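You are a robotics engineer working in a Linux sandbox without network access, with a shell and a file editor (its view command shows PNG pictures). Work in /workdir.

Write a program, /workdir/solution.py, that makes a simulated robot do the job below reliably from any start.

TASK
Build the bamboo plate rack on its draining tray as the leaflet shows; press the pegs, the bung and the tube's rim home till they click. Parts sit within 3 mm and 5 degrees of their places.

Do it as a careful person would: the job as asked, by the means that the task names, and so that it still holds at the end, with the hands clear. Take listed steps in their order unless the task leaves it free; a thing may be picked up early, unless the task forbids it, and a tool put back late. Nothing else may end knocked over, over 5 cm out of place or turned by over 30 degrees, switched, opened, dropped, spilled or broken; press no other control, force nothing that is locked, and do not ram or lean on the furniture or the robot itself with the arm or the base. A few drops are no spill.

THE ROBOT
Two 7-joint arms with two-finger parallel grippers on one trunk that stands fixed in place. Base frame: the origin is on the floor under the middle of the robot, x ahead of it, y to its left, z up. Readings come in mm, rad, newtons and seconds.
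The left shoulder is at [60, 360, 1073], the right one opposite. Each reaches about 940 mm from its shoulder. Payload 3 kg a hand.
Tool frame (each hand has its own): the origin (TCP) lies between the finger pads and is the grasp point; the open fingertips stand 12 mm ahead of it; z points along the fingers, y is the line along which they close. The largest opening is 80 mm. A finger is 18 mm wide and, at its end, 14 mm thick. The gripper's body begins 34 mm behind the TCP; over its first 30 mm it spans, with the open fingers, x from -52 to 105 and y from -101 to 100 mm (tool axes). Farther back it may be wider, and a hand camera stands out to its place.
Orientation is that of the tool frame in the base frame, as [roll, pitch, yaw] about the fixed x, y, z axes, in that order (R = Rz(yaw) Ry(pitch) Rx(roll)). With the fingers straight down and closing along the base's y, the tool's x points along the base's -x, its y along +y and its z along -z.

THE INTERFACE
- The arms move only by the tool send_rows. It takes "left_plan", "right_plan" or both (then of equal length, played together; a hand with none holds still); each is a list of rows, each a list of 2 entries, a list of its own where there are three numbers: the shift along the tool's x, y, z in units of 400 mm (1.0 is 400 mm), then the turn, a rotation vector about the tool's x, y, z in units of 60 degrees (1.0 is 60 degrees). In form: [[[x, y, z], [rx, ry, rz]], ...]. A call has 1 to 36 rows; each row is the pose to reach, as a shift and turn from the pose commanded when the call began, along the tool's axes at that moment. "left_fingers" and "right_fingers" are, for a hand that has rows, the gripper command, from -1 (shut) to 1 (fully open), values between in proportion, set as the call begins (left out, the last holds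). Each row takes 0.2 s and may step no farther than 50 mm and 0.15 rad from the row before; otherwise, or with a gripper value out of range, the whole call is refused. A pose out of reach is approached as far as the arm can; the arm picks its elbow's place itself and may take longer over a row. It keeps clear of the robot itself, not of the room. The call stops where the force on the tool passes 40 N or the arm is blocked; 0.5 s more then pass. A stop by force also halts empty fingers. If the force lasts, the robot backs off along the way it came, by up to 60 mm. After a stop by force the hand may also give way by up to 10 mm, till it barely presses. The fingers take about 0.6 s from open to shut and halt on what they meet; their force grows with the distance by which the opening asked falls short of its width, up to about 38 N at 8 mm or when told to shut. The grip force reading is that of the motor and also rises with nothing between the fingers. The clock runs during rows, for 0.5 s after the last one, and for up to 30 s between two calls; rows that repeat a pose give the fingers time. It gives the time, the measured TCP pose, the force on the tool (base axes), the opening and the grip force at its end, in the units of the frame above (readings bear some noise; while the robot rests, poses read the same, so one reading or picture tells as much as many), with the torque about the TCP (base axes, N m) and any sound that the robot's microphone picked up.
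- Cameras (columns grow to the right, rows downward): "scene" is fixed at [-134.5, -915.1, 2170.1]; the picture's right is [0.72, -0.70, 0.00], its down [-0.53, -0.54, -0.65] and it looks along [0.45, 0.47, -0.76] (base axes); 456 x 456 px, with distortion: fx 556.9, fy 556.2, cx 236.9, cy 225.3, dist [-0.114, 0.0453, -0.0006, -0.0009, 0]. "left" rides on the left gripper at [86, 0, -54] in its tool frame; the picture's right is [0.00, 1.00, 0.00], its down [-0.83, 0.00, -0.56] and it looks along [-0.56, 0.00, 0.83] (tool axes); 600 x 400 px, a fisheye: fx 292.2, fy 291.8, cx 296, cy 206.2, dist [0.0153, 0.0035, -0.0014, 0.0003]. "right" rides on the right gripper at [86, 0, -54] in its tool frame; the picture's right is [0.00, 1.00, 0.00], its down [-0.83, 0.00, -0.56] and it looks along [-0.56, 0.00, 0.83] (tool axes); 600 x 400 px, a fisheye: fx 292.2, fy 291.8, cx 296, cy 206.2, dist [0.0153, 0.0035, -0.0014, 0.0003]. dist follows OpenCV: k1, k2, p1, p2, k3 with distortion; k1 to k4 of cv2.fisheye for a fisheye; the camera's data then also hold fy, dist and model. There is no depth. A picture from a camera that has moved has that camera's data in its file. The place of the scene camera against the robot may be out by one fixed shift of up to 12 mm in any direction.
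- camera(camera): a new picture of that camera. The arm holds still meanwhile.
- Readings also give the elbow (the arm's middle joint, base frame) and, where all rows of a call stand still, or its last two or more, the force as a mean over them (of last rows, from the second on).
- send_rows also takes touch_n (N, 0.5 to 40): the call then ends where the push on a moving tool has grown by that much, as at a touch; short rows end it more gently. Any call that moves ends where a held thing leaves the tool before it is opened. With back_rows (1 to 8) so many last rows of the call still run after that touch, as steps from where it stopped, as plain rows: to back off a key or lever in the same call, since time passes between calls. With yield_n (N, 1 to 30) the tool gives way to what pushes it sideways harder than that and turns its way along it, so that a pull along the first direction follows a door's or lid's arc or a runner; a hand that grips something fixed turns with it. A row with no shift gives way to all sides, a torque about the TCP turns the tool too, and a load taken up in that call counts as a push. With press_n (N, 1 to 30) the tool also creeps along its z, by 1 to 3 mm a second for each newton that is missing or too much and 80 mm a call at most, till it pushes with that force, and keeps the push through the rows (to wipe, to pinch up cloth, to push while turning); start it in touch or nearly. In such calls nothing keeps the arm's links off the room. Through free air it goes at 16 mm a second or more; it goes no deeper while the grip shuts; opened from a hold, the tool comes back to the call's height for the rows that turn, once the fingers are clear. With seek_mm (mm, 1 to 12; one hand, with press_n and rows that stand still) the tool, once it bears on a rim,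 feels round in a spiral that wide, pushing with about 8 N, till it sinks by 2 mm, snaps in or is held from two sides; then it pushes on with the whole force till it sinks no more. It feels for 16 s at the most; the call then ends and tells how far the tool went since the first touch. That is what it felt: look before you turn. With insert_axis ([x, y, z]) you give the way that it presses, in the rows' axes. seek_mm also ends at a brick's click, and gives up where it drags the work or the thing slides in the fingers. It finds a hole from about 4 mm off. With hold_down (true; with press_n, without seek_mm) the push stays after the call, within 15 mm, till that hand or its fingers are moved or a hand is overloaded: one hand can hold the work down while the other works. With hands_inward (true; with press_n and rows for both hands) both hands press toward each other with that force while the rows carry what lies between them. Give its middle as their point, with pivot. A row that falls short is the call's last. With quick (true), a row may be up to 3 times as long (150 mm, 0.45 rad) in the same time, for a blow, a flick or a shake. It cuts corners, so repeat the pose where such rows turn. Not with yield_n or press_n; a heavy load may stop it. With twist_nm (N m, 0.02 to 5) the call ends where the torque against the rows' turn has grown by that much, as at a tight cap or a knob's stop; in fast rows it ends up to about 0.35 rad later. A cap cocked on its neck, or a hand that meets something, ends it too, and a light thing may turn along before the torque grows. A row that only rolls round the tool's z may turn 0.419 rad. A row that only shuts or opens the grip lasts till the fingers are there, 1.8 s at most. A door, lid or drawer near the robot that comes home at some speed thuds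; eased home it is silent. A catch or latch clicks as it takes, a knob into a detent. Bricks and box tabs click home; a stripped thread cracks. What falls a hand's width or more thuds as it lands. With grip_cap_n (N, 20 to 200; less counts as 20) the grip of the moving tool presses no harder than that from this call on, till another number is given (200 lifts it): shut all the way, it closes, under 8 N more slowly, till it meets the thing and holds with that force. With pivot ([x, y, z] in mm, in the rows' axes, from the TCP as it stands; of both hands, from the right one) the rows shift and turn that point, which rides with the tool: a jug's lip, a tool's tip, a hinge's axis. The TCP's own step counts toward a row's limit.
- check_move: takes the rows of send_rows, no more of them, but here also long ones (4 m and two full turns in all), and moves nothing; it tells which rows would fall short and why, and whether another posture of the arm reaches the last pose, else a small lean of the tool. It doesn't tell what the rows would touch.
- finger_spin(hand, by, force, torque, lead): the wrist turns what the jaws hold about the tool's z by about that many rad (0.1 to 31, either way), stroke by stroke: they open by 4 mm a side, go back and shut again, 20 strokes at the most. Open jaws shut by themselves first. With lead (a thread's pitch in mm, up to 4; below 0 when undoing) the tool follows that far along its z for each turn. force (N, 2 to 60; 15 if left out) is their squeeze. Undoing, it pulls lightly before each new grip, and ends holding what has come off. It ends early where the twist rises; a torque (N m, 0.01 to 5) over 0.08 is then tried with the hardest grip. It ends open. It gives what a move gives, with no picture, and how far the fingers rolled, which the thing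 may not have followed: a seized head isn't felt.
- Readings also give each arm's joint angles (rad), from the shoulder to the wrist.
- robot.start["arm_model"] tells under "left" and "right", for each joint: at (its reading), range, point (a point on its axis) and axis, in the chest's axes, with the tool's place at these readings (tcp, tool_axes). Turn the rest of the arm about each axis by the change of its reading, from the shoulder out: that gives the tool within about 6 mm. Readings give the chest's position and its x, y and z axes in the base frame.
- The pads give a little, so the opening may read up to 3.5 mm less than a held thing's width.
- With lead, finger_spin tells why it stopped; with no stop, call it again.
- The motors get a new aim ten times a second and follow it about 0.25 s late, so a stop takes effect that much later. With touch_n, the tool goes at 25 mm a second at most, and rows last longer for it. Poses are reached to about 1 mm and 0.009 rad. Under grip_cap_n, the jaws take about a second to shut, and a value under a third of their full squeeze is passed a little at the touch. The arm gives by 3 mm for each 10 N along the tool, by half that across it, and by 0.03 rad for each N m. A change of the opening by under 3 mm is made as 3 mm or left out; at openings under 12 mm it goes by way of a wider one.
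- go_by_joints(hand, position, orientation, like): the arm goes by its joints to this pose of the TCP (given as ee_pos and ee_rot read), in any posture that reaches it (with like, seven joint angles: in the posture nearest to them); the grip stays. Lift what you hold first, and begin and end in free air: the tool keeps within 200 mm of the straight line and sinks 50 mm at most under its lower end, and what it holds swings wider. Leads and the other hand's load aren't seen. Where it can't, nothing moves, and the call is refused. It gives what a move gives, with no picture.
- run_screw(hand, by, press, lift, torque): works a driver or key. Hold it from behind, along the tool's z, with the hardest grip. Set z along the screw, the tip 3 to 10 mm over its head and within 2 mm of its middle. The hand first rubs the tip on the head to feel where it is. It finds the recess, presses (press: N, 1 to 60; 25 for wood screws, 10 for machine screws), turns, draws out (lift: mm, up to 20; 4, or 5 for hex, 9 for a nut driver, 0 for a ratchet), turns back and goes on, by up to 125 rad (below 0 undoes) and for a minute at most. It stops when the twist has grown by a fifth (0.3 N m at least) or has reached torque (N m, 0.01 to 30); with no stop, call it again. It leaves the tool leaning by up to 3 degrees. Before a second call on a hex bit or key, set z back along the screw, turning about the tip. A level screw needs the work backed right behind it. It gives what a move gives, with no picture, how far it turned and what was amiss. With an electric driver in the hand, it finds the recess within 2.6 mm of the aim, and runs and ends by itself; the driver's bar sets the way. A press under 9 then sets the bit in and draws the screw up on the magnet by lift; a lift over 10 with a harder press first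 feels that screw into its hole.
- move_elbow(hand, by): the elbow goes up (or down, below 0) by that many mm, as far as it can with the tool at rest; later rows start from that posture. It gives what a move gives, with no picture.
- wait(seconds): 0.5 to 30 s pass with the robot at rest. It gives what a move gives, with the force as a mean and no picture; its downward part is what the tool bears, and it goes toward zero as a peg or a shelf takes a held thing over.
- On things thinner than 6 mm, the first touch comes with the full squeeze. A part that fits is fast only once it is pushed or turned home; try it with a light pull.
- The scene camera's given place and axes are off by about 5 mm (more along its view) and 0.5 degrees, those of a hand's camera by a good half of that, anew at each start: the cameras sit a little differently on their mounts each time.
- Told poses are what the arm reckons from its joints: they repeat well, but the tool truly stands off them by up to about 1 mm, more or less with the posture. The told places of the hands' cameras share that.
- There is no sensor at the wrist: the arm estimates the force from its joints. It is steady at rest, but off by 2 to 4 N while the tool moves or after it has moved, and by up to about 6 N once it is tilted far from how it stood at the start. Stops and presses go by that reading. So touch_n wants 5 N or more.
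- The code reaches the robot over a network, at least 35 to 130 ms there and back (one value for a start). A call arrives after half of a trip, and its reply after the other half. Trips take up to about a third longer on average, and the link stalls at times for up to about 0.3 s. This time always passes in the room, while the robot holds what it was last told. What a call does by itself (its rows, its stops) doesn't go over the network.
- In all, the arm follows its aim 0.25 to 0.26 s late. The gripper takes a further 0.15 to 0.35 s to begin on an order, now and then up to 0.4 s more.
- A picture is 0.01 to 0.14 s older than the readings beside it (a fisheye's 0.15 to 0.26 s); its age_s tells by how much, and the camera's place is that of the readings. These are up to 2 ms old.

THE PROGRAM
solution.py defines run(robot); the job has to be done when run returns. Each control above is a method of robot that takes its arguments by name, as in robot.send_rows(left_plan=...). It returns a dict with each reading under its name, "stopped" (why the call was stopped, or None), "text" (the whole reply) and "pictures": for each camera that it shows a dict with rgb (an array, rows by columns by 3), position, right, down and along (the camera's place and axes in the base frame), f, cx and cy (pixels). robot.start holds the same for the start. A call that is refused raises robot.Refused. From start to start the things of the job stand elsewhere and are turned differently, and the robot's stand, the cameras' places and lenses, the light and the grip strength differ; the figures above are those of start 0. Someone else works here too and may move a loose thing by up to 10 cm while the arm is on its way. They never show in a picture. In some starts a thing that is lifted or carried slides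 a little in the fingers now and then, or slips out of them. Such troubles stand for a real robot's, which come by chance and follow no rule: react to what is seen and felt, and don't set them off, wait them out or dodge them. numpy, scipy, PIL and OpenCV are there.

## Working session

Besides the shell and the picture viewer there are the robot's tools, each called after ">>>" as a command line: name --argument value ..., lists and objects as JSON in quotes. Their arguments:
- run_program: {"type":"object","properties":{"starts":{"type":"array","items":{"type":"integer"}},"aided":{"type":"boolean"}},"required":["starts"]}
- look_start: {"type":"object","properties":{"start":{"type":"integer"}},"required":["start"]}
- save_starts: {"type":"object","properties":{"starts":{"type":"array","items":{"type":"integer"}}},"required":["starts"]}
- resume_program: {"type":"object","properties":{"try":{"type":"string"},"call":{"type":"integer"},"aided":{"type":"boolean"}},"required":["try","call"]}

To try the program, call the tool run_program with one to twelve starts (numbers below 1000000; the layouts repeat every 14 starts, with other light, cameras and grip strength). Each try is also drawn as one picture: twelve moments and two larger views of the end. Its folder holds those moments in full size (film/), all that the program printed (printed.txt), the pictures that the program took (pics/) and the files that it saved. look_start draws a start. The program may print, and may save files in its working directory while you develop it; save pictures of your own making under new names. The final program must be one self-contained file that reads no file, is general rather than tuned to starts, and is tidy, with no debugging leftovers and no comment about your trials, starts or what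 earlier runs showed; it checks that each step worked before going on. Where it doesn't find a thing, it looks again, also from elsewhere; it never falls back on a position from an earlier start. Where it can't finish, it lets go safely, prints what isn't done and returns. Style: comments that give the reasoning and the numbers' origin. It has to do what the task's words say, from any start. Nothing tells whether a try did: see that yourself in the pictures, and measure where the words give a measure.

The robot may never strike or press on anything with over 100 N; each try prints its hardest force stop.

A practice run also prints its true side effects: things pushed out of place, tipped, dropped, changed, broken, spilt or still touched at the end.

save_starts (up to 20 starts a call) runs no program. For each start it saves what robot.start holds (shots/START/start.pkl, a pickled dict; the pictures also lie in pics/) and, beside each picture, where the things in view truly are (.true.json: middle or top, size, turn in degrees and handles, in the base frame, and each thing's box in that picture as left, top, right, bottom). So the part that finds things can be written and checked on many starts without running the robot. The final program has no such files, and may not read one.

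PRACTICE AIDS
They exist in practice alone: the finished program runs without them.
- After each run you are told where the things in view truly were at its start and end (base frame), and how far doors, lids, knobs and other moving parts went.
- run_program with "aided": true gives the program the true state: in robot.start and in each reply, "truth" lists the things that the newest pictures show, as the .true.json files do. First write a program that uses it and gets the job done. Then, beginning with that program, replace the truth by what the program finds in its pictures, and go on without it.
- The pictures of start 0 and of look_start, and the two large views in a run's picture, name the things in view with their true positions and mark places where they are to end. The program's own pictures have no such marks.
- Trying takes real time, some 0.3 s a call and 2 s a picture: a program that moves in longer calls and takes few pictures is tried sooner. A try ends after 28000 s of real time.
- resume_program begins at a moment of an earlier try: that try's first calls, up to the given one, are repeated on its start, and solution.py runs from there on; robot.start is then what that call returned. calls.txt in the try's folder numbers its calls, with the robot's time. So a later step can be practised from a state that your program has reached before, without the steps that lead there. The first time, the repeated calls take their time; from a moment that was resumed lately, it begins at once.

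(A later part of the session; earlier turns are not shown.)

```bash
cd /workdir && ls && wc -l src/*.py && cat mk.sh && cat src/a_shapes.py
```

```text
__pycache__
base.py
dev.py
geo.py
lg
mk.sh
pics
py
runs
shots
solution.py
src
start0
tmp
truth.py
v.py
  340 src/a_shapes.py
  245 src/b_vision.py
  151 src/c_search.py
  172 src/d_arm.py
  176 src/e_plan.py
  362 src/f_job.py
 1446 total
#!/bin/sh
# build solution.py from the sources, plus an optional trial tail
cd /workdir; cat src/*.py > solution.py; for f in "$@"; do cat $f >> solution.py; done; python3 -m py_compile solution.py
import itertools
from collections import namedtuple

import cv2
import numpy as np
from scipy import ndimage
from scipy.spatial.transform import Rotation

# ----------------------------------------------------------------------------
# Poses: 4 x 4 matrices, in mm; angles in degrees unless a name says otherwise.
# ----------------------------------------------------------------------------

UP = np.array([0.0, 0.0, 1.0])


def pose_of(position=(0, 0, 0), yaw=0.0, pitch=0.0, roll=0.0):
    pose = np.eye(4)
    pose[:3, :3] = Rotation.from_euler("ZYX", [yaw, pitch, roll], degrees=True).as_matrix()
    pose[:3, 3] = position
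    return pose


def inverse(pose):
    result = np.eye(4)
    result[:3, :3] = pose[:3, :3].T
    result[:3, 3] = -pose[:3, :3].T @ pose[:3, 3]
    return result


def apply(pose, points):
    return np.asarray(points, float) @ pose[:3, :3].T + pose[:3, 3]


def shifted(pose, by):
    result = pose.copy()
    result[..., :3, 3] += by
    return result


def raised(pose, by):
    return shifted(pose, by * UP)


def from_twist(twist):
    """Pose from a shift (mm) and a rotation vector (rad)."""
    pose = np.eye(4)
    pose[:3, :3] = Rotation.from_rotvec(twist[3:]).as_matrix()
    pose[:3, 3] = twist[:3]
    return pose


def to_twist(pose):
    return np.r_[pose[:3, 3], Rotation.from_matrix(pose[:3, :3]).as_rotvec()]


def yaw_of(pose):
    return np.degrees(np.arctan2(pose[1, 0], pose[0, 0]))


def lean_of(pose):
    """Angle between a pose's z and the vertical."""
    return np.degrees(np.arccos(np.clip(pose[2, 2], -1, 1)))


def wrapped(angle, period=360.0):
    return (angle + period / 2) % period - period / 2


def unit(vectors):
    return vectors / np.maximum(np.linalg.norm(vectors, axis=-1, keepdims=True), 1e-12)


# ----------------------------------------------------------------------------
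# Shapes. Each is a few boxes and upright cylinders, with its origin in the middle
# of its underside. The sizes were measured in rectified hand-camera pictures.
# ----------------------------------------------------------------------------

# How surfaces look beside the table's green: log brightness, log R/G and log G/B.
# Taking them relative to the table removes exposure and colour cast.
TABLE, WHITE_TOP, WHITE, WOOD_TOP, WOOD, BROWN_TOP, BROWN, ORANGE, STEEL_TOP, STEEL, HOLE, UNKNOWN = range(12)
LOOKS = np.array([
    [0.0, 0.0, 0.0], [1.15, 0.19, -0.19], [0.8, 0.19, -0.19], [0.35, 0.45, 0.32], [-0.1, 0.47, 0.40],
    [0.15, 0.50, 0.15], [-0.35, 0.50, 0.20], [0.25, 0.85, 0.60], [0.6, 0.15, -0.22], [0.1, 0.15, -0.22],
    [-1.0, 0.35, 0.10], [0.0, 0.0, 0.0]])
MATERIAL = np.array([TABLE, WHITE, WHITE, WOOD, WOOD, BROWN, BROWN, ORANGE, STEEL, STEEL, HOLE, UNKNOWN])

# half holds a box's half sizes, or a cylinder's radius, bore radius and half height.
Solid = namedtuple("Solid", "is_round centre half top side")


def box(xs, ys, zs, top=UNKNOWN, side=UNKNOWN):
    low, high = np.sort(np.array([xs, ys, zs], float), axis=1).T
    return Solid(False, (low + high) / 2, (high - low) / 2, top, side)


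def cylinder(radius, zs, top, side, at=(0, 0), bore=0.0):
    centre = np.array([at[0], at[1], (zs[0] + zs[1]) / 2])
    return Solid(True, centre, np.array([radius, bore, (zs[1] - zs[0]) / 2]), top, side)


def both(half):
    return -half, half


def spaced(length, step):
    """Evenly spaced offsets from the middle of a length, clear of its ends."""
    count = max(1, int(length / step))
    return (np.arange(count) + 0.5) * length / count - length / 2


class Shape:
    """Solids, with points along their edges to look for in pictures."""

    def __init__(self, solids, step=3.0):
        self.solids, self.step = solids, step
        points, tangents = [], []
        for solid in solids:
            if solid.is_round:
                radius, bore, height = solid.half
                for r, z in [(radius, height), (radius, -height)] + [(bore, height)] * int(bore > 0):
                    angles = spaced(2 * np.pi, min(step / r, 0.4))
                    ring = np.c_[np.cos(angles), np.sin(angles), 0 * angles]
                    points.append(solid.centre + r * ring + z * UP)
                    tangents.append(np.cross(UP, ring))
                continue
            for axis, a, b in itertools.product(range(3), (-1, 1), (-1, 1)):
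                along = np.eye(3)[axis]
                corner = np.insert([a, b], axis, 0) * solid.half
                offsets = spaced(2 * solid.half[axis], step)
                points.append(solid.centre + corner + offsets[:, None] * along)
                tangents.append(np.tile(along, (len(offsets), 1)))
        self.points, self.tangents = np.vstack(points), np.vstack(tangents)
        self.low, self.high = self.points.min(axis=0), self.points.max(axis=0)
        self.middle = (self.low + self.high) / 2
        self.radius = np.linalg.norm(self.points - self.middle, axis=1).max()

    def edges_from(self, eye):
        """The fixed edges plus the outlines of the cylinders as seen from eye."""
        points, tangents = [self.points], [self.tangents]
        for solid in self.solids:
            toward, radius = (eye - solid.centre)[:2], solid.half[0]
            distance = np.linalg.norm(toward)
            if solid.is_round and solid.half[2] > 2 and distance > 1.2 * radius:
                heights = spaced(2 * solid.half[2], self.step)
                for sign in (-1, 1):
                    angle = np.arctan2(toward[1], toward[0]) + sign * np.arccos(radius / distance)
                    foot = solid.centre + radius * np.array([np.cos(angle), np.sin(angle), 0])
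                    points.append(foot + heights[:, None] * UP)
                    tangents.append(np.tile(UP, (len(heights), 1)))
        return np.vstack(points), np.vstack(tangents)


TABLE_Z = 740.0

# The tray's x runs toward the end with the socket; the socket lies on its +y side.
TRAY_HALF = (165.0, 95.0)
TRAY_FLOOR, TRAY_WALL = 3.5, 12.0
FOOT_XS, BRACKET_TOP = (-134.0, 58.0), 9.0
RAIL_X, RAIL_YS = -38.0, (38.0, -38.0)
SOCKET_AT, SOCKET_TOP = (122.0, 34.0), 22.5
BOSS_AT, BOSS_TOP = (122.0, -52.0), 11.0
FOOT_NOTCH_FLOOR, FOOT_HEIGHT = 16.0, 24.0
RAIL_NOTCH, RAIL_HEIGHT = 6.0, 22.0
HOLE_XS = (-72.0, -36.0, 0.0, 36.0, 72.0)
TENON, PEG_HEIGHT = 11.5, 79.5
BUNG_STEM, BUNG_HEIGHT = 8.0, 20.0
SIEVE_HEIGHT, TUBE_HEIGHT = 9.0, 105.0
RIM_SKIRT, RIM_HEIGHT = 9.0, 12.0
HOLDER_HEIGHT, PEG_IN_HOLDER = 15.0, 4.0  # the second is the height of a peg's lower end
HOLDER_HOLES = [(x, y) for x in (-88.0, -44.0, 0.0, 44.0, 88.0) for y in (-22.0, 22.0)]


def hole_at(at, radius, z):
    return cylinder(radius, (z, z + 0.02), HOLE, HOLE, at)


def tray_shape():
    (x, y), corner, wall = TRAY_HALF, 12.0, 3.0
    high = (0, TRAY_WALL)
    solids = [box(both(x - 4), both(y - 4), (0, TRAY_FLOOR), WHITE, WHITE),
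              cylinder(31, (0, SOCKET_TOP), WHITE_TOP, WHITE, SOCKET_AT, bore=27.6),
              cylinder(10.7, (0, BOSS_TOP), WHITE_TOP, WHITE, BOSS_AT), hole_at(BOSS_AT, 6.15, BOSS_TOP)]
    for sign in (-1, 1):
        solids.append(box(both(x - corner), (sign * y, sign * (y - wall)), high, WHITE_TOP, WHITE))
        solids.append(box((sign * x, sign * (x - wall)), both(y - corner), high, WHITE_TOP, WHITE))
        for other in (-1, 1):
            solids.append(cylinder(corner, high, UNKNOWN, UNKNOWN, (sign * (x - corner), other * (y - corner))))
        for at in FOOT_XS:
            for xs, ys in (((-13.6, -10.8), (55, 78)), ((10.8, 13.6), (55, 78)), (both(13.6), (75.7, 78.7))):
                solids.append(box(at + np.array(xs), sign * np.array(ys), (0, BRACKET_TOP), WHITE_TOP, WHITE))
    return Shape(solids, step=4.0)


def leaflet_shape():
    """A 450 mm wide card that leans back by 42 degrees, as steps that enclose it; its x points back."""
    return Shape([box((0.9 * z - 3, 200), both(228), (z, z + 20)) for z in range(0, 220, 20)], step=20.0)


SHAPES = {
    "tray": tray_shape(),
    "leaflet": leaflet_shape(),
    "foot": Shape([box(both(75), both(10), (0, FOOT_NOTCH_FLOOR), WOOD_TOP, WOOD)]
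                  + [box(xs, both(10), (FOOT_NOTCH_FLOOR, FOOT_HEIGHT), WOOD_TOP, WOOD)
                     for xs in ((-75, -49.8), both(26.2), (49.8, 75))], step=2.5),
    "rail": Shape([box(both(113), both(11), (RAIL_NOTCH, RAIL_HEIGHT), WOOD_TOP, WOOD)]
                  + [box(xs, both(11), (0, RAIL_NOTCH), WOOD_TOP, WOOD)
                     for xs in ((-113, -107), both(85), (107, 113))]
                  + [hole_at((x, 0), 4.86, RAIL_HEIGHT) for x in HOLE_XS]),
    "peg": Shape([cylinder(4.5, (0, TENON), WOOD, WOOD), cylinder(6.5, (TENON, PEG_HEIGHT - 3), WOOD, WOOD),
                  cylinder(5.0, (PEG_HEIGHT - 3, PEG_HEIGHT - 1), WOOD_TOP, WOOD_TOP)], step=2.0),
    "bung": Shape([cylinder(5.6, (0, BUNG_STEM), ORANGE, ORANGE),
                   cylinder(10.5, (BUNG_STEM, BUNG_HEIGHT), ORANGE, ORANGE)], step=1.5),
    "sieve": Shape([cylinder(27, (0, SIEVE_HEIGHT), STEEL_TOP, STEEL)], step=2.0),
    "tube": Shape([cylinder(27, (0, TUBE_HEIGHT), WOOD_TOP, WOOD, bore=23.5)], step=2.5),
    "rim": Shape([cylinder(29.8, (RIM_SKIRT, RIM_HEIGHT), WHITE_TOP, WHITE, bore=23),
                  cylinder(29.8, (0, RIM_SKIRT), WHITE, WHITE, bore=27.4),
                  box(both(23), both(1.6), (RIM_SKIRT, RIM_HEIGHT), WHITE_TOP, WHITE)], step=2.0),
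    "holder": Shape([box(both(106), both(38), (0, HOLDER_HEIGHT), BROWN_TOP, BROWN)]
                    + [hole_at(at, 5.0, HOLDER_HEIGHT) for at in HOLDER_HOLES]),
}


class Thing:
    """A shape at a pose. One that is held, or sits in another thing, rides along with that parent."""

    def __init__(self, kind, pose, shape=None, parent=None):
        self.kind, self.shape, self.parent = kind, shape or SHAPES[kind], parent
        self.pose = pose

    @property
    def base(self):
        return np.eye(4) if self.parent is None else self.parent.pose

    @property
    def pose(self):
        return self.base @ self.local

    @pose.setter
    def pose(self, pose):
        self.local = inverse(self.base) @ pose

    @property
    def middle(self):
        return apply(self.pose, self.shape.middle)

    @property
    def points(self):
        return apply(self.pose, self.shape.points)

    def attach(self, parent):
        pose, self.parent = self.pose, parent
        self.pose = pose

    def lineage(self):
        """The thing and the things that it rides on."""
        return [self] + (self.parent.lineage() if isinstance(self.parent, Thing) else [])


def solids_of(things):
    """All solids of these things as arrays, with the index of the thing they belong to."""
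    rows = [(index, thing.pose, solid) for index, thing in enumerate(things) for solid in thing.shape.solids]
    return dict(owner=np.array([index for index, _, _ in rows]),
                axes=np.array([pose[:3, :3] for _, pose, _ in rows]),
                centre=np.array([apply(pose, solid.centre) for _, pose, solid in rows]),
                **{name: np.array([getattr(solid, name) for _, _, solid in rows])
                   for name in ("is_round", "half", "top", "side")})


def slab(start, step, half):
    """Where rays enter and leave the space between -half and half."""
    step = np.where(np.abs(step) < 1e-9, 1e-9, step)
    first, second = (-half - start) / step, (half - start) / step
    return np.minimum(first, second), np.maximum(first, second)


def pipe(start, step, radius):
    """Where rays enter and leave an endless upright cylinder."""
    a = step[..., 0] ** 2 + step[..., 1] ** 2 + 1e-12
    b = (start[..., 0] * step[..., 0] + start[..., 1] * step[..., 1]) / a
    square = b * b - (start[..., 0] ** 2 + start[..., 1] ** 2 - radius ** 2) / a
    root = np.sqrt(np.maximum(square, 0))
    return np.where(square > 0, -b - root, np.inf), np.where(square > 0, root - b, -np.inf)


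def cast(eye, rays, solids):
    """Distance and look of what each ray meets first; the table where it meets no solid."""
    distance, look = np.full(len(rays), np.inf), np.full(len(rays), TABLE)
    for index, (axes, centre, half) in enumerate(zip(solids["axes"], solids["centre"], solids["half"])):
        offset, size = centre - eye, np.linalg.norm(half)
        near = np.flatnonzero(rays @ offset > np.sqrt(max(offset @ offset - size * size, 0)) - 1e-6
                              if offset @ offset > size * size else np.ones(len(rays), bool))
        if not len(near):
            continue
        start, step = -offset @ axes, rays[near] @ axes
        cap, leave = slab(start[2], step[:, 2], half[2])
        if solids["is_round"][index]:
            wall, out = pipe(start, step, half[0])
        else:
            wall, out = slab(start[:2], step[:, :2], half[:2])
            wall, out = wall.max(axis=1), out.min(axis=1)
        enter, leave = np.maximum(cap, wall), np.minimum(leave, out)
        if solids["is_round"][index] and half[1] > 0:
            bore_in, bore_out = pipe(start, step, half[1])
            enter = np.where((bore_in < enter) & (enter < bore_out), bore_out, enter)
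        hit = (enter < leave) & (enter > 0) & (enter < distance[near])
        distance[near[hit]] = enter[hit]
        look[near[hit]] = np.where(enter[hit] == cap[hit], solids["top"][index], solids["side"][index])
    return distance, look


def distance_to(thing, points):
    """Signed distance of points from a thing's surface."""
    local = apply(inverse(thing.pose), points)
    nearest = np.full(local.shape[:-1], np.inf)
    for solid in thing.shape.solids:
        offset = np.abs(local - solid.centre)
        if solid.is_round:
            radius = np.hypot(offset[..., 0], offset[..., 1])
            across = radius - solid.half[0]
            if solid.half[1] > 0:
                across = np.maximum(across, solid.half[1] - radius)
            beyond = np.stack([across, offset[..., 2] - solid.half[2]], axis=-1)
        else:
            beyond = offset - solid.half
        distance = np.linalg.norm(np.maximum(beyond, 0), axis=-1) + np.minimum(beyond.max(axis=-1), 0)
        nearest = np.minimum(nearest, distance)
    return nearest


def clearance(points, radii, things, enough=30.0):
    """The least room between balls (..., n, 3) and things, counted up to enough."""
    room = np.full(points.shape[:-1], enough)
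    radii = np.broadcast_to(radii, room.shape)
    for thing in things:
        local = apply(inverse(thing.pose), points)
        beyond = np.maximum(thing.shape.low - local, local - thing.shape.high).max(axis=-1)
        near = beyond - radii < room.min(axis=-1, keepdims=True)
        if near.any():
            room[near] = np.minimum(room[near], distance_to(thing, points[near]) - radii[near])
    return room.min(axis=-1)
```

```bash
cd /workdir && cat src/b_vision.py src/c_search.py
```

```text
# ----------------------------------------------------------------------------
# Pictures, and fitting shapes to the edges in them.
# ----------------------------------------------------------------------------


def finger_shape(gap):
    """What the hand hides from its own camera, in the tool frame, a little oversize."""
    solids = [box(both(24), both(104), (-120, -32))]
    for sign in (-1, 1):
        inner = gap / 2
        solids.append(box(both(10.5), (sign * (inner - 0.5), sign * (inner + 15.5)), (-12, 13)))
        solids.append(box(both(11), (sign * (inner + 5), sign * (inner + 22)), (-22, -4)))
        solids.append(box(both(12), (sign * (inner + 3), sign * (inner + 29)), (-36, -16)))
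    return Shape(solids, step=50.0)


class Mount:
    """A small error in where a hand camera is said to sit, in the camera's axes."""

    def __init__(self):
        self.base, self.local = np.eye(4), np.eye(4)


class Picture:
    """A hand-camera picture, with the tool pose and finger gap it was taken at."""

    def __init__(self, data, tool, gap, mount):
        self.rgb = np.asarray(data["rgb"], np.float32)
        self.focal = np.array([data["f"], data["fy"]])
        self.centre = np.array([data["cx"], data["cy"]])
        self.lens = np.asarray(data["dist"], float)
        self.told = np.eye(4)
        self.told[:3, :3] = Rotation.from_matrix(np.array([data["right"], data["down"], data["along"]]).T).as_matrix()
        self.told[:3, 3] = data["position"]
        self.tool, self.mount = tool, mount
        self.sway = Mount()  # the arm's own error in this posture
        self.hand = Thing("hand", tool, finger_shape(gap))
        self.masks = None
        # The 4 keeps the logarithm quiet in the darkest pixels.
        red, green, blue = np.log(cv2.GaussianBlur(self.rgb, (0, 0), 0.7) + 4).transpose(2, 0, 1)
        self.looks = np.dstack([(red + green + blue) / 3, red - green, green - blue])

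    @property
    def pose(self):
        return self.told @ self.mount.local @ self.sway.local

    @property
    def eye(self):
        return self.pose[:3, 3]

    def spread(self, angle):
        k, square = self.lens, angle * angle
        return 1 + square * (k[0] + square * (k[1] + square * (k[2] + square * k[3])))

    def project(self, points):
        local = apply(inverse(self.pose), points)
        across = np.maximum(np.hypot(local[..., 0], local[..., 1]), 1e-9)
        angle = np.minimum(np.arctan2(across, local[..., 2]), 1.6)
        return local[..., :2] * (angle * self.spread(angle) / across)[..., None] * self.focal + self.centre

    def rays(self, pixels):
        flat = (pixels - self.centre) / self.focal
        bent = np.maximum(np.linalg.norm(flat, axis=-1), 1e-9)
        angle = bent
        for _ in range(5):
            angle = bent / self.spread(angle)
        local = np.concatenate([flat * (np.sin(angle) / bent)[..., None], np.cos(angle)[..., None]], axis=-1)
        return local @ self.pose[:3, :3].T

    def shows(self, pixels, margin=3):
        """Inside the frame and the lens's image circle, which ends 1.05 rad off the axis."""
        height, width = self.rgb.shape[:2]
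        return ((pixels[..., 0] > margin) & (pixels[..., 0] < width - 1 - margin)
                & (pixels[..., 1] > margin) & (pixels[..., 1] < height - 1 - margin)
                & (np.linalg.norm((pixels - self.centre) / self.focal, axis=-1) < 1.03))


def sample(image, pixels):
    """Image values at an array of pixels (rows by columns by 2)."""
    pixels = np.asarray(pixels, np.float32)
    return cv2.remap(image, pixels[..., 0], pixels[..., 1], cv2.INTER_LINEAR, borderMode=cv2.BORDER_REPLICATE)


# Shading changes brightness much more than hue, so brightness counts least in telling surfaces apart.
LOOK_WEIGHTS = np.array([0.3, 1.0, 0.6])


def in_line(eye, first, second):
    """Whether the balls round two things overlap as seen from eye."""
    offsets = [thing.middle - eye for thing in (first, second)]
    sizes = [thing.shape.radius / np.linalg.norm(offset) for thing, offset in zip((first, second), offsets)]
    between = np.arccos(np.clip(unit(offsets[0]) @ unit(offsets[1]), -1, 1))
    return max(sizes) >= 1 or between < np.arcsin(sizes).sum() + 0.02


def expected_edges(picture, thing, scene):
    """The thing's edge points that the picture should show, and the change of look across each."""
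    eye = picture.eye
    points, tangents = thing.shape.edges_from(apply(inverse(thing.pose), eye))
    world = apply(thing.pose, points)
    pixels = picture.project(world)
    along = picture.project(world + 0.1 * tangents @ thing.pose[:3, :3].T) - pixels
    length = np.linalg.norm(along, axis=1) / 0.1 * thing.shape.step  # pixels that a point stands for
    keep = picture.shows(pixels) & (length > 0.4)
    points, tangents, world, pixels, length = (a[keep] for a in (points, tangents, world, pixels, length))
    normals = unit(along[keep])[:, ::-1] * [1, -1]
    # An edge is usable where the same two surfaces lie 0.5 and 2.5 px to either side of it.
    offsets = np.array([0, -2.5, -0.5, 0.5, 2.5])
    rays = picture.rays(pixels[:, None] + offsets[:, None] * normals[:, None])
    others = [other for other in scene if other is not thing and in_line(eye, thing, other)]
    distance, look = cast(eye, rays.reshape(-1, 3), solids_of([thing, picture.hand] + others))
    distance, look = distance.reshape(-1, 5), look.reshape(-1, 5)
    depth = np.linalg.norm(world - eye, axis=1)
    material = MATERIAL[look]
    crease = material[:, 2] == material[:, 3]
    same = np.where(crease[:, None], look, material)
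    keep = ((distance[:, 0] > depth - 0.3) & (same[:, 1] == same[:, 2]) & (same[:, 3] == same[:, 4])
            & (same[:, 2] != same[:, 3]) & (look != UNKNOWN).all(axis=1))
    edges = dict(points=points, tangents=tangents, pixels=pixels, normals=normals,
                 change=LOOKS[look[:, 3]] - LOOKS[look[:, 2]], weight=np.minimum(length, 4.0) / 4.0)
    # Edges between like colours may vanish in side light, so they count less.
    edges["plain"] = ~crease & (np.linalg.norm(edges["change"] * LOOK_WEIGHTS, axis=1) > 0.2)
    edges["weight"] *= np.where(edges["plain"], 1.0, 0.3)
    return {name: values[keep] for name, values in edges.items()}


def find_edges(picture, edges, reach):
    """Search up to reach pixels across each expected edge; adds its offset and whether it was found."""
    pixels, normals = edges["pixels"], edges["normals"]
    if not len(pixels):
        return dict(edges, offset=np.zeros(0), found=np.zeros(0, bool))
    along = normals[:, ::-1] * [1, -1]

    def profile(image, offsets):
        line = pixels[:, None] + offsets[..., None] * normals[:, None]
        return sum(sample(image, line + shift * along[:, None]) for shift in (-1.3, 0, 1.3)) / 3

    # The best match to the expected change, as a share of it, nearer places slightly preferred.
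    offsets = np.arange(-reach - 2, reach + 2.01, 0.5)
    direction = edges["change"] * LOOK_WEIGHTS
    direction[:, 0] *= np.linalg.norm(edges["change"][:, 1:], axis=1) < 0.35  # where hue alone tells, shadows don't count
    direction = direction / np.sum(direction * edges["change"], axis=1, keepdims=True)
    level = np.einsum("nsk,nk->ns", profile(picture.looks, offsets), direction)
    rise = (level[:, 8:] + level[:, 7:-1] - level[:, 1:-7] - level[:, :-8]) / 2
    offsets = offsets[4:-4]
    peak = np.zeros(rise.shape, bool)
    peak[:, 1:-1] = (rise[:, 1:-1] >= rise[:, 2:]) & (rise[:, 1:-1] > rise[:, :-2])
    merit = np.where(peak & (rise > 0.28), np.minimum(rise, 1.0) * (1 - 0.5 * (offsets / reach) ** 2), 0)
    offset, found = offsets[merit.argmax(axis=1)], merit.max(axis=1) > 0
    # The lens blurs plain RGB values, so the edge lies where they are half way between its two sides.
    window, rough = np.linspace(-2.2, 2.2, 9), offset
    for _ in range(3):
        colours = profile(picture.rgb, offset[:, None] + window)
        step = colours[:, -1] - colours[:, 0]
        share = np.einsum("nsk,nk->ns", colours - colours[:, :1], step) / (np.sum(step * step, axis=1)[:, None] + 1e-6)
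        share = np.clip(share, 0, 1)
        offset = offset + 4.4 * (0.5 - (share[:, 1:] + share[:, :-1]).mean(axis=1) / 2)
    found &= (np.abs(offset - rough) < 1.8) & picture.shows(pixels + offset[:, None] * normals)
    return dict(edges, offset=offset, found=found)


class Unknown:
    """A pose to be fitted: how far (mm, degrees) it may stray along and about the axes of frame."""

    def __init__(self, owner, shifts, turns, frame):
        self.owner, self.start = owner, owner.local.copy()
        self.frame = inverse(owner.base) @ frame
        self.sigma = np.r_[np.broadcast_to(shifts, 3), np.radians(np.broadcast_to(turns, 3))]
        self.twist = np.zeros(6)

    def move(self, step):
        self.twist += step
        self.owner.local = self.frame @ from_twist(self.twist) @ inverse(self.frame) @ self.start

    def slopes(self, points, normals, base):
        """How the points' heights along their normals change with each of the six motions."""
        frame = base @ self.frame
        origin = apply(frame, self.twist[:3])
        return np.c_[normals @ frame[:3, :3], np.cross(points - origin, normals) @ frame[:3, :3]]


def lying_flat(thing, shift=20.0, turn=10.0, height=0.01, lean=0.01):
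    """A thing that rests on something level: free to slide and to turn about the vertical."""
    return Unknown(thing, (shift, shift, height), (lean, lean, turn), pose_of(thing.middle))


def swaying(picture):
    """The camera truly stands off its told place by up to about 1 mm, with the arm's posture."""
    return Unknown(picture.sway, 0.5, 0.15, np.eye(4))


def fit(pictures, unknowns, scene, reaches=(10, 5, 3, 2.5)):
    """Move the unknown poses till the things' edges lie on those in the pictures (robust Gauss-Newton).

    The things of the scene that ride on an unknown are fitted with it; the others only hide or back them.
    """
    column = {unknown.owner: (slice(6 * i, 6 * i + 6), unknown) for i, unknown in enumerate(unknowns)}
    scene = list(scene) + [owner for owner in column if isinstance(owner, Thing) and owner not in scene]
    things = [thing for thing in scene if any(link in column for link in thing.lineage())]
    stiffness = np.concatenate([unknown.sigma ** -2.0 for unknown in unknowns])
    for reach in reaches:
        matches = []
        for picture, thing in itertools.product(pictures, things):
            edges = find_edges(picture, expected_edges(picture, thing, scene), reach)
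            # In a wide search the faint edges would only find their neighbours.
            usable = edges["found"] & (edges["plain"] | (reach <= 4))
            edges = {name: values[usable] for name, values in edges.items()}
            seen = picture.rays(edges["pixels"] + edges["offset"][:, None] * edges["normals"])
            matches.append((picture, thing, edges, seen @ picture.pose[:3, :3]))
        for scale in reach * np.array([0.6, 0.4, 0.3, 0.25]):
            matrix = np.diag(stiffness)
            vector = -stiffness * np.concatenate([unknown.twist for unknown in unknowns])
            for picture, thing, edges, seen in matches:
                # Each point has to lie in the plane through the eye and the edge that was seen.
                camera, pose = picture.pose, thing.pose
                points = apply(pose, edges["points"])
                normals = unit(np.cross(seen @ camera[:3, :3].T, edges["tangents"] @ pose[:3, :3].T))
                normals *= picture.focal[0] / np.linalg.norm(points - camera[:3, 3], axis=1, keepdims=True)
                misses = np.sum(normals * (points - camera[:3, 3]), axis=1)
                slopes = np.zeros((len(points), len(vector)))
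                movers = [(link, 1, link.base) for link in thing.lineage()]
                movers += [(picture.mount, -1, picture.told), (picture.sway, -1, picture.told @ picture.mount.local)]
                for owner, sign, base in movers:
                    if owner in column:
                        columns, unknown = column[owner]
                        slopes[:, columns] = sign * unknown.slopes(points, normals, base)
                weights = edges["weight"] / (1 + (misses / scale) ** 2) ** 2
                matrix += slopes.T @ (slopes * weights[:, None])
                vector -= slopes.T @ (weights * misses)
            step = np.linalg.solve(matrix, vector)
            for columns, unknown in column.values():
                unknown.move(step[columns])


def agreement(pictures, thing, scene, within=1.3, plain_only=True):
    """The share of a thing's plain edges found where its pose puts them, and how many there should be."""
    hits = total = 0.0
    for picture in pictures:
        edges = find_edges(picture, expected_edges(picture, thing, scene), within + 1.5)
        weight = edges["weight"] * (edges["plain"] | (not plain_only))
        hits += np.sum(weight * (edges["found"] & (np.abs(edges["offset"]) < within)))
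        total += np.sum(weight)
    return hits / max(total, 1e-6), total


# ----------------------------------------------------------------------------
# Searching: top views made from the pictures give rough places, which the edge fit then checks.
# ----------------------------------------------------------------------------

CELL = 2.0
AREA = ((440.0, 1100.0), (-700.0, 720.0))  # x and y of all that the arms could reach on the table


def ramp(values, zero, one):
    return np.clip((values - zero) / (one - zero), 0, 1)


def colour_masks(picture):
    """How much each pixel is of each colour (0 to 1), and whether it shows the scene at all."""
    if picture.masks is None:
        rows, columns = np.indices(picture.rgb.shape[:2])[:, ::4, ::4]
        pixels = np.stack([columns, rows], axis=-1).reshape(-1, 2).astype(float)
        rays = picture.rays(pixels)
        free = picture.shows(pixels) & np.isinf(cast(picture.eye, rays, solids_of([picture.hand]))[0])
        free = ndimage.binary_erosion(free.reshape(rows.shape), border_value=1)
        # The table is the least red of what lies in the middle of the work area.
        ground = picture.eye + rays * ((TABLE_Z - picture.eye[2]) / np.minimum(rays[:, 2:], -1e-3))
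        central = (np.abs(ground[:, 0] - 760) < 220) & (np.abs(ground[:, 1]) < 600)
        looks = cv2.GaussianBlur(picture.looks, (0, 0), 3)[::4, ::4][free & central.reshape(rows.shape)]
        table = np.median(looks[looks[:, 1] < np.percentile(looks[:, 1], 35)], axis=0)
        bright, red, yellow = (picture.looks - table).transpose(2, 0, 1)
        warm = ramp(red, 0.15, 0.32) * ramp(red + yellow, 0.25, 0.45)
        orange = ramp(red, 0.62, 0.8) * ramp(bright, -0.7, -0.4)
        pale = ramp(red - yellow, 0.12, 0.28) * ramp(red + yellow, 0.4, 0.25)
        picture.masks = dict(wood=warm * (1 - orange), orange=orange, grey=pale, white=pale * ramp(bright, 0.25, 0.6),
                             green=ramp(red, 0.17, 0.09),
                             seen=cv2.resize(free.astype(np.float32), picture.rgb.shape[1::-1]))
    return picture.masks


def top_view(pictures, colour, height, area):
    """A colour's share on the level at this height, over all pictures; 0.5 where none shows it."""
    xs, ys = np.meshgrid(*(np.arange(low, high, CELL) for low, high in area), indexing="ij")
    points = np.stack([xs, ys, np.full_like(xs, TABLE_Z + height)], axis=-1)
    total, weights = np.full(xs.shape, 0.5e-4), np.full(xs.shape, 1e-4)
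    for picture in pictures:
        masks, pixels = colour_masks(picture), picture.project(points)
        # Steep views count most: they show the least of a thing's sides.
        steepness = np.maximum(unit(picture.eye - points)[..., 2], 0)
        weight = (sample(masks["seen"], pixels) > 0.99) * picture.shows(pixels) * steepness ** 4
        total += weight * sample(masks[colour].astype(np.float32), pixels)
        weights += weight
    return (total / weights).astype(np.float32)


def match(view, within, around, yaw):
    """Score each place by the colour's share in the points within less that in the points around."""
    size = int(np.ceil(np.linalg.norm(around, axis=1).max() / CELL)) + 1
    kernel, turn = np.zeros((2 * size + 1,) * 2, np.float32), pose_of(yaw=yaw)[:2, :2]
    for points, sign in ((within, 1), (around, -1)):
        cells = np.round(points @ turn.T / CELL).astype(int) + size
        np.add.at(kernel, (cells[:, 0], cells[:, 1]), sign / len(points))
    return cv2.filter2D(view, -1, kernel, borderType=cv2.BORDER_REPLICATE)


def best_places(view, within, around, yaws, area, count):
    """The best few (score, x, y, yaw), at least 16 mm apart."""
    best, best_yaw = np.full(view.shape, -np.inf), np.zeros(view.shape)
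    for yaw in yaws:
        score = match(view, within, around, yaw)
        best_yaw[score > best] = yaw
        best = np.maximum(best, score)
    peaks = np.argwhere(best == ndimage.maximum_filter(best, 17))
    peaks = sorted(peaks, key=lambda cell: -best[tuple(cell)])[:count]
    return [(best[i, j], area[0][0] + i * CELL, area[1][0] + j * CELL, best_yaw[i, j]) for i, j in peaks]


def flat_grid(half_x, half_y):
    return np.stack(np.meshgrid(np.arange(-half_x, half_x + 1), np.arange(-half_y, half_y + 1)), -1).reshape(-1, 2)


def outline_points(thing, height):
    """Points just inside and just outside a thing's cut at this height."""
    grid = flat_grid(*np.ceil([thing.shape.radius + 14] * 2))
    distance = distance_to(thing, np.c_[grid, np.full(len(grid), height)])
    return grid[(distance < -0.9) & (distance > -14)], grid[(distance > 3) & (distance < 11)]


def find_table(pictures):
    """The outline of the table top: the hull of the largest green patch."""
    patches, _ = ndimage.label(ndimage.binary_opening(top_view(pictures, "green", 0, AREA) > 0.6, iterations=8))
    cells = np.argwhere(patches == 1 + np.bincount(patches.ravel(), minlength=2)[1:].argmax())
    return cv2.convexHull(np.float32(cells * CELL + np.array(AREA)[:, 0]))


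def inside(outline, points):
    """How far the outermost of the points lies inside the outline."""
    corners = cv2.convexHull(np.float32(points[:, :2]))[:, 0]
    return min(cv2.pointPolygonTest(outline, corner.tolist(), True) for corner in corners)


def find_leaflet(pictures):
    """The leaflet stands behind the work: a long white edge with green in front of it."""
    area = ((820.0, 1180.0), AREA[1])
    band = flat_grid(5, 225)
    ends = np.vstack([flat_grid(5, 8) + [8, sign * 240] for sign in (-1, 1)] * 12)
    view = top_view(pictures, "white", 6, area)
    places = best_places(view, band + [14, 0], np.vstack([band - [8, 0], ends]), np.arange(-30, 31, 2), area, 1)
    score, x, y, yaw = places[0]
    return Thing("leaflet", pose_of((x, y, TABLE_Z), yaw)) if score > 0.35 else None


# For each kind: its colour, the height of the cut that is matched, and the angle after which that cut repeats.
SEARCH = {"tray": ("white", 2.0, 180), "tube": ("wood", 100.0, 0), "holder": ("wood", 13.0, 180),
          "rail": ("wood", 19.0, 180), "foot": ("wood", 14.0, 180), "bung": ("orange", 16.0, 0),
          "rim": ("white", 10.5, 180), "sieve": ("grey", 7.0, 0)}


def nearest_pictures(pictures, thing, count=3):
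    showing = [picture for picture in pictures if picture.shows(picture.project(thing.middle), margin=10)]
    return sorted(showing, key=lambda picture: np.linalg.norm(picture.eye - thing.middle))[:count]


def overlaps(thing, scene, depth=3.0):
    """Whether the thing would lie that deep in another one; on the table, the tray counts as filled."""
    points = np.vstack([thing.points, thing.middle])
    for other in scene:
        local = np.abs(apply(inverse(other.pose), points))
        if other.kind == "tray" and thing.points[:, 2].min() < TABLE_Z + 1 and (local[:, :2] < TRAY_HALF).all(1).any():
            return True
    return clearance(points, 0, scene) < -depth


def search(pictures, kind, scene, table=None, candidates=6):
    """The place where the pictures best show a thing of this kind standing on the table, or None."""
    colour, height, period = SEARCH[kind]
    within, around = outline_points(Thing(kind, np.eye(4)), height)
    view = top_view(pictures, colour, height, AREA)
    if kind == "tube":  # only the tube is wood both low down and this high up
        view = np.minimum(view, top_view(pictures, colour, 50.0, AREA))
    yaws = np.arange(0, max(period, 1), np.clip(150 / SHAPES[kind].radius, 2, 6))
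    found = []
    for score, x, y, yaw in best_places(view, within, around, yaws, AREA, 60):
        for turn in (0, 180) if kind == "tray" else (0,):
            thing = Thing(kind, pose_of((x, y, TABLE_Z), yaw + turn))
            views = nearest_pictures(pictures, thing)
            if (score < 0.15 or len(found) >= candidates or not views or overlaps(thing, scene)
                    or table is not None and inside(table, thing.middle[None]) < 0):
                continue
            fit(views, [lying_flat(thing)], scene, reaches=(8, 5, 3))
            share, total = agreement(views, thing, scene, within=2.0, plain_only=kind != "tray")
            found.append((share * (total > 8), thing))
    share, thing = max(found, key=lambda entry: entry[0], default=(0, None))
    return thing if share > 0.45 else None
```

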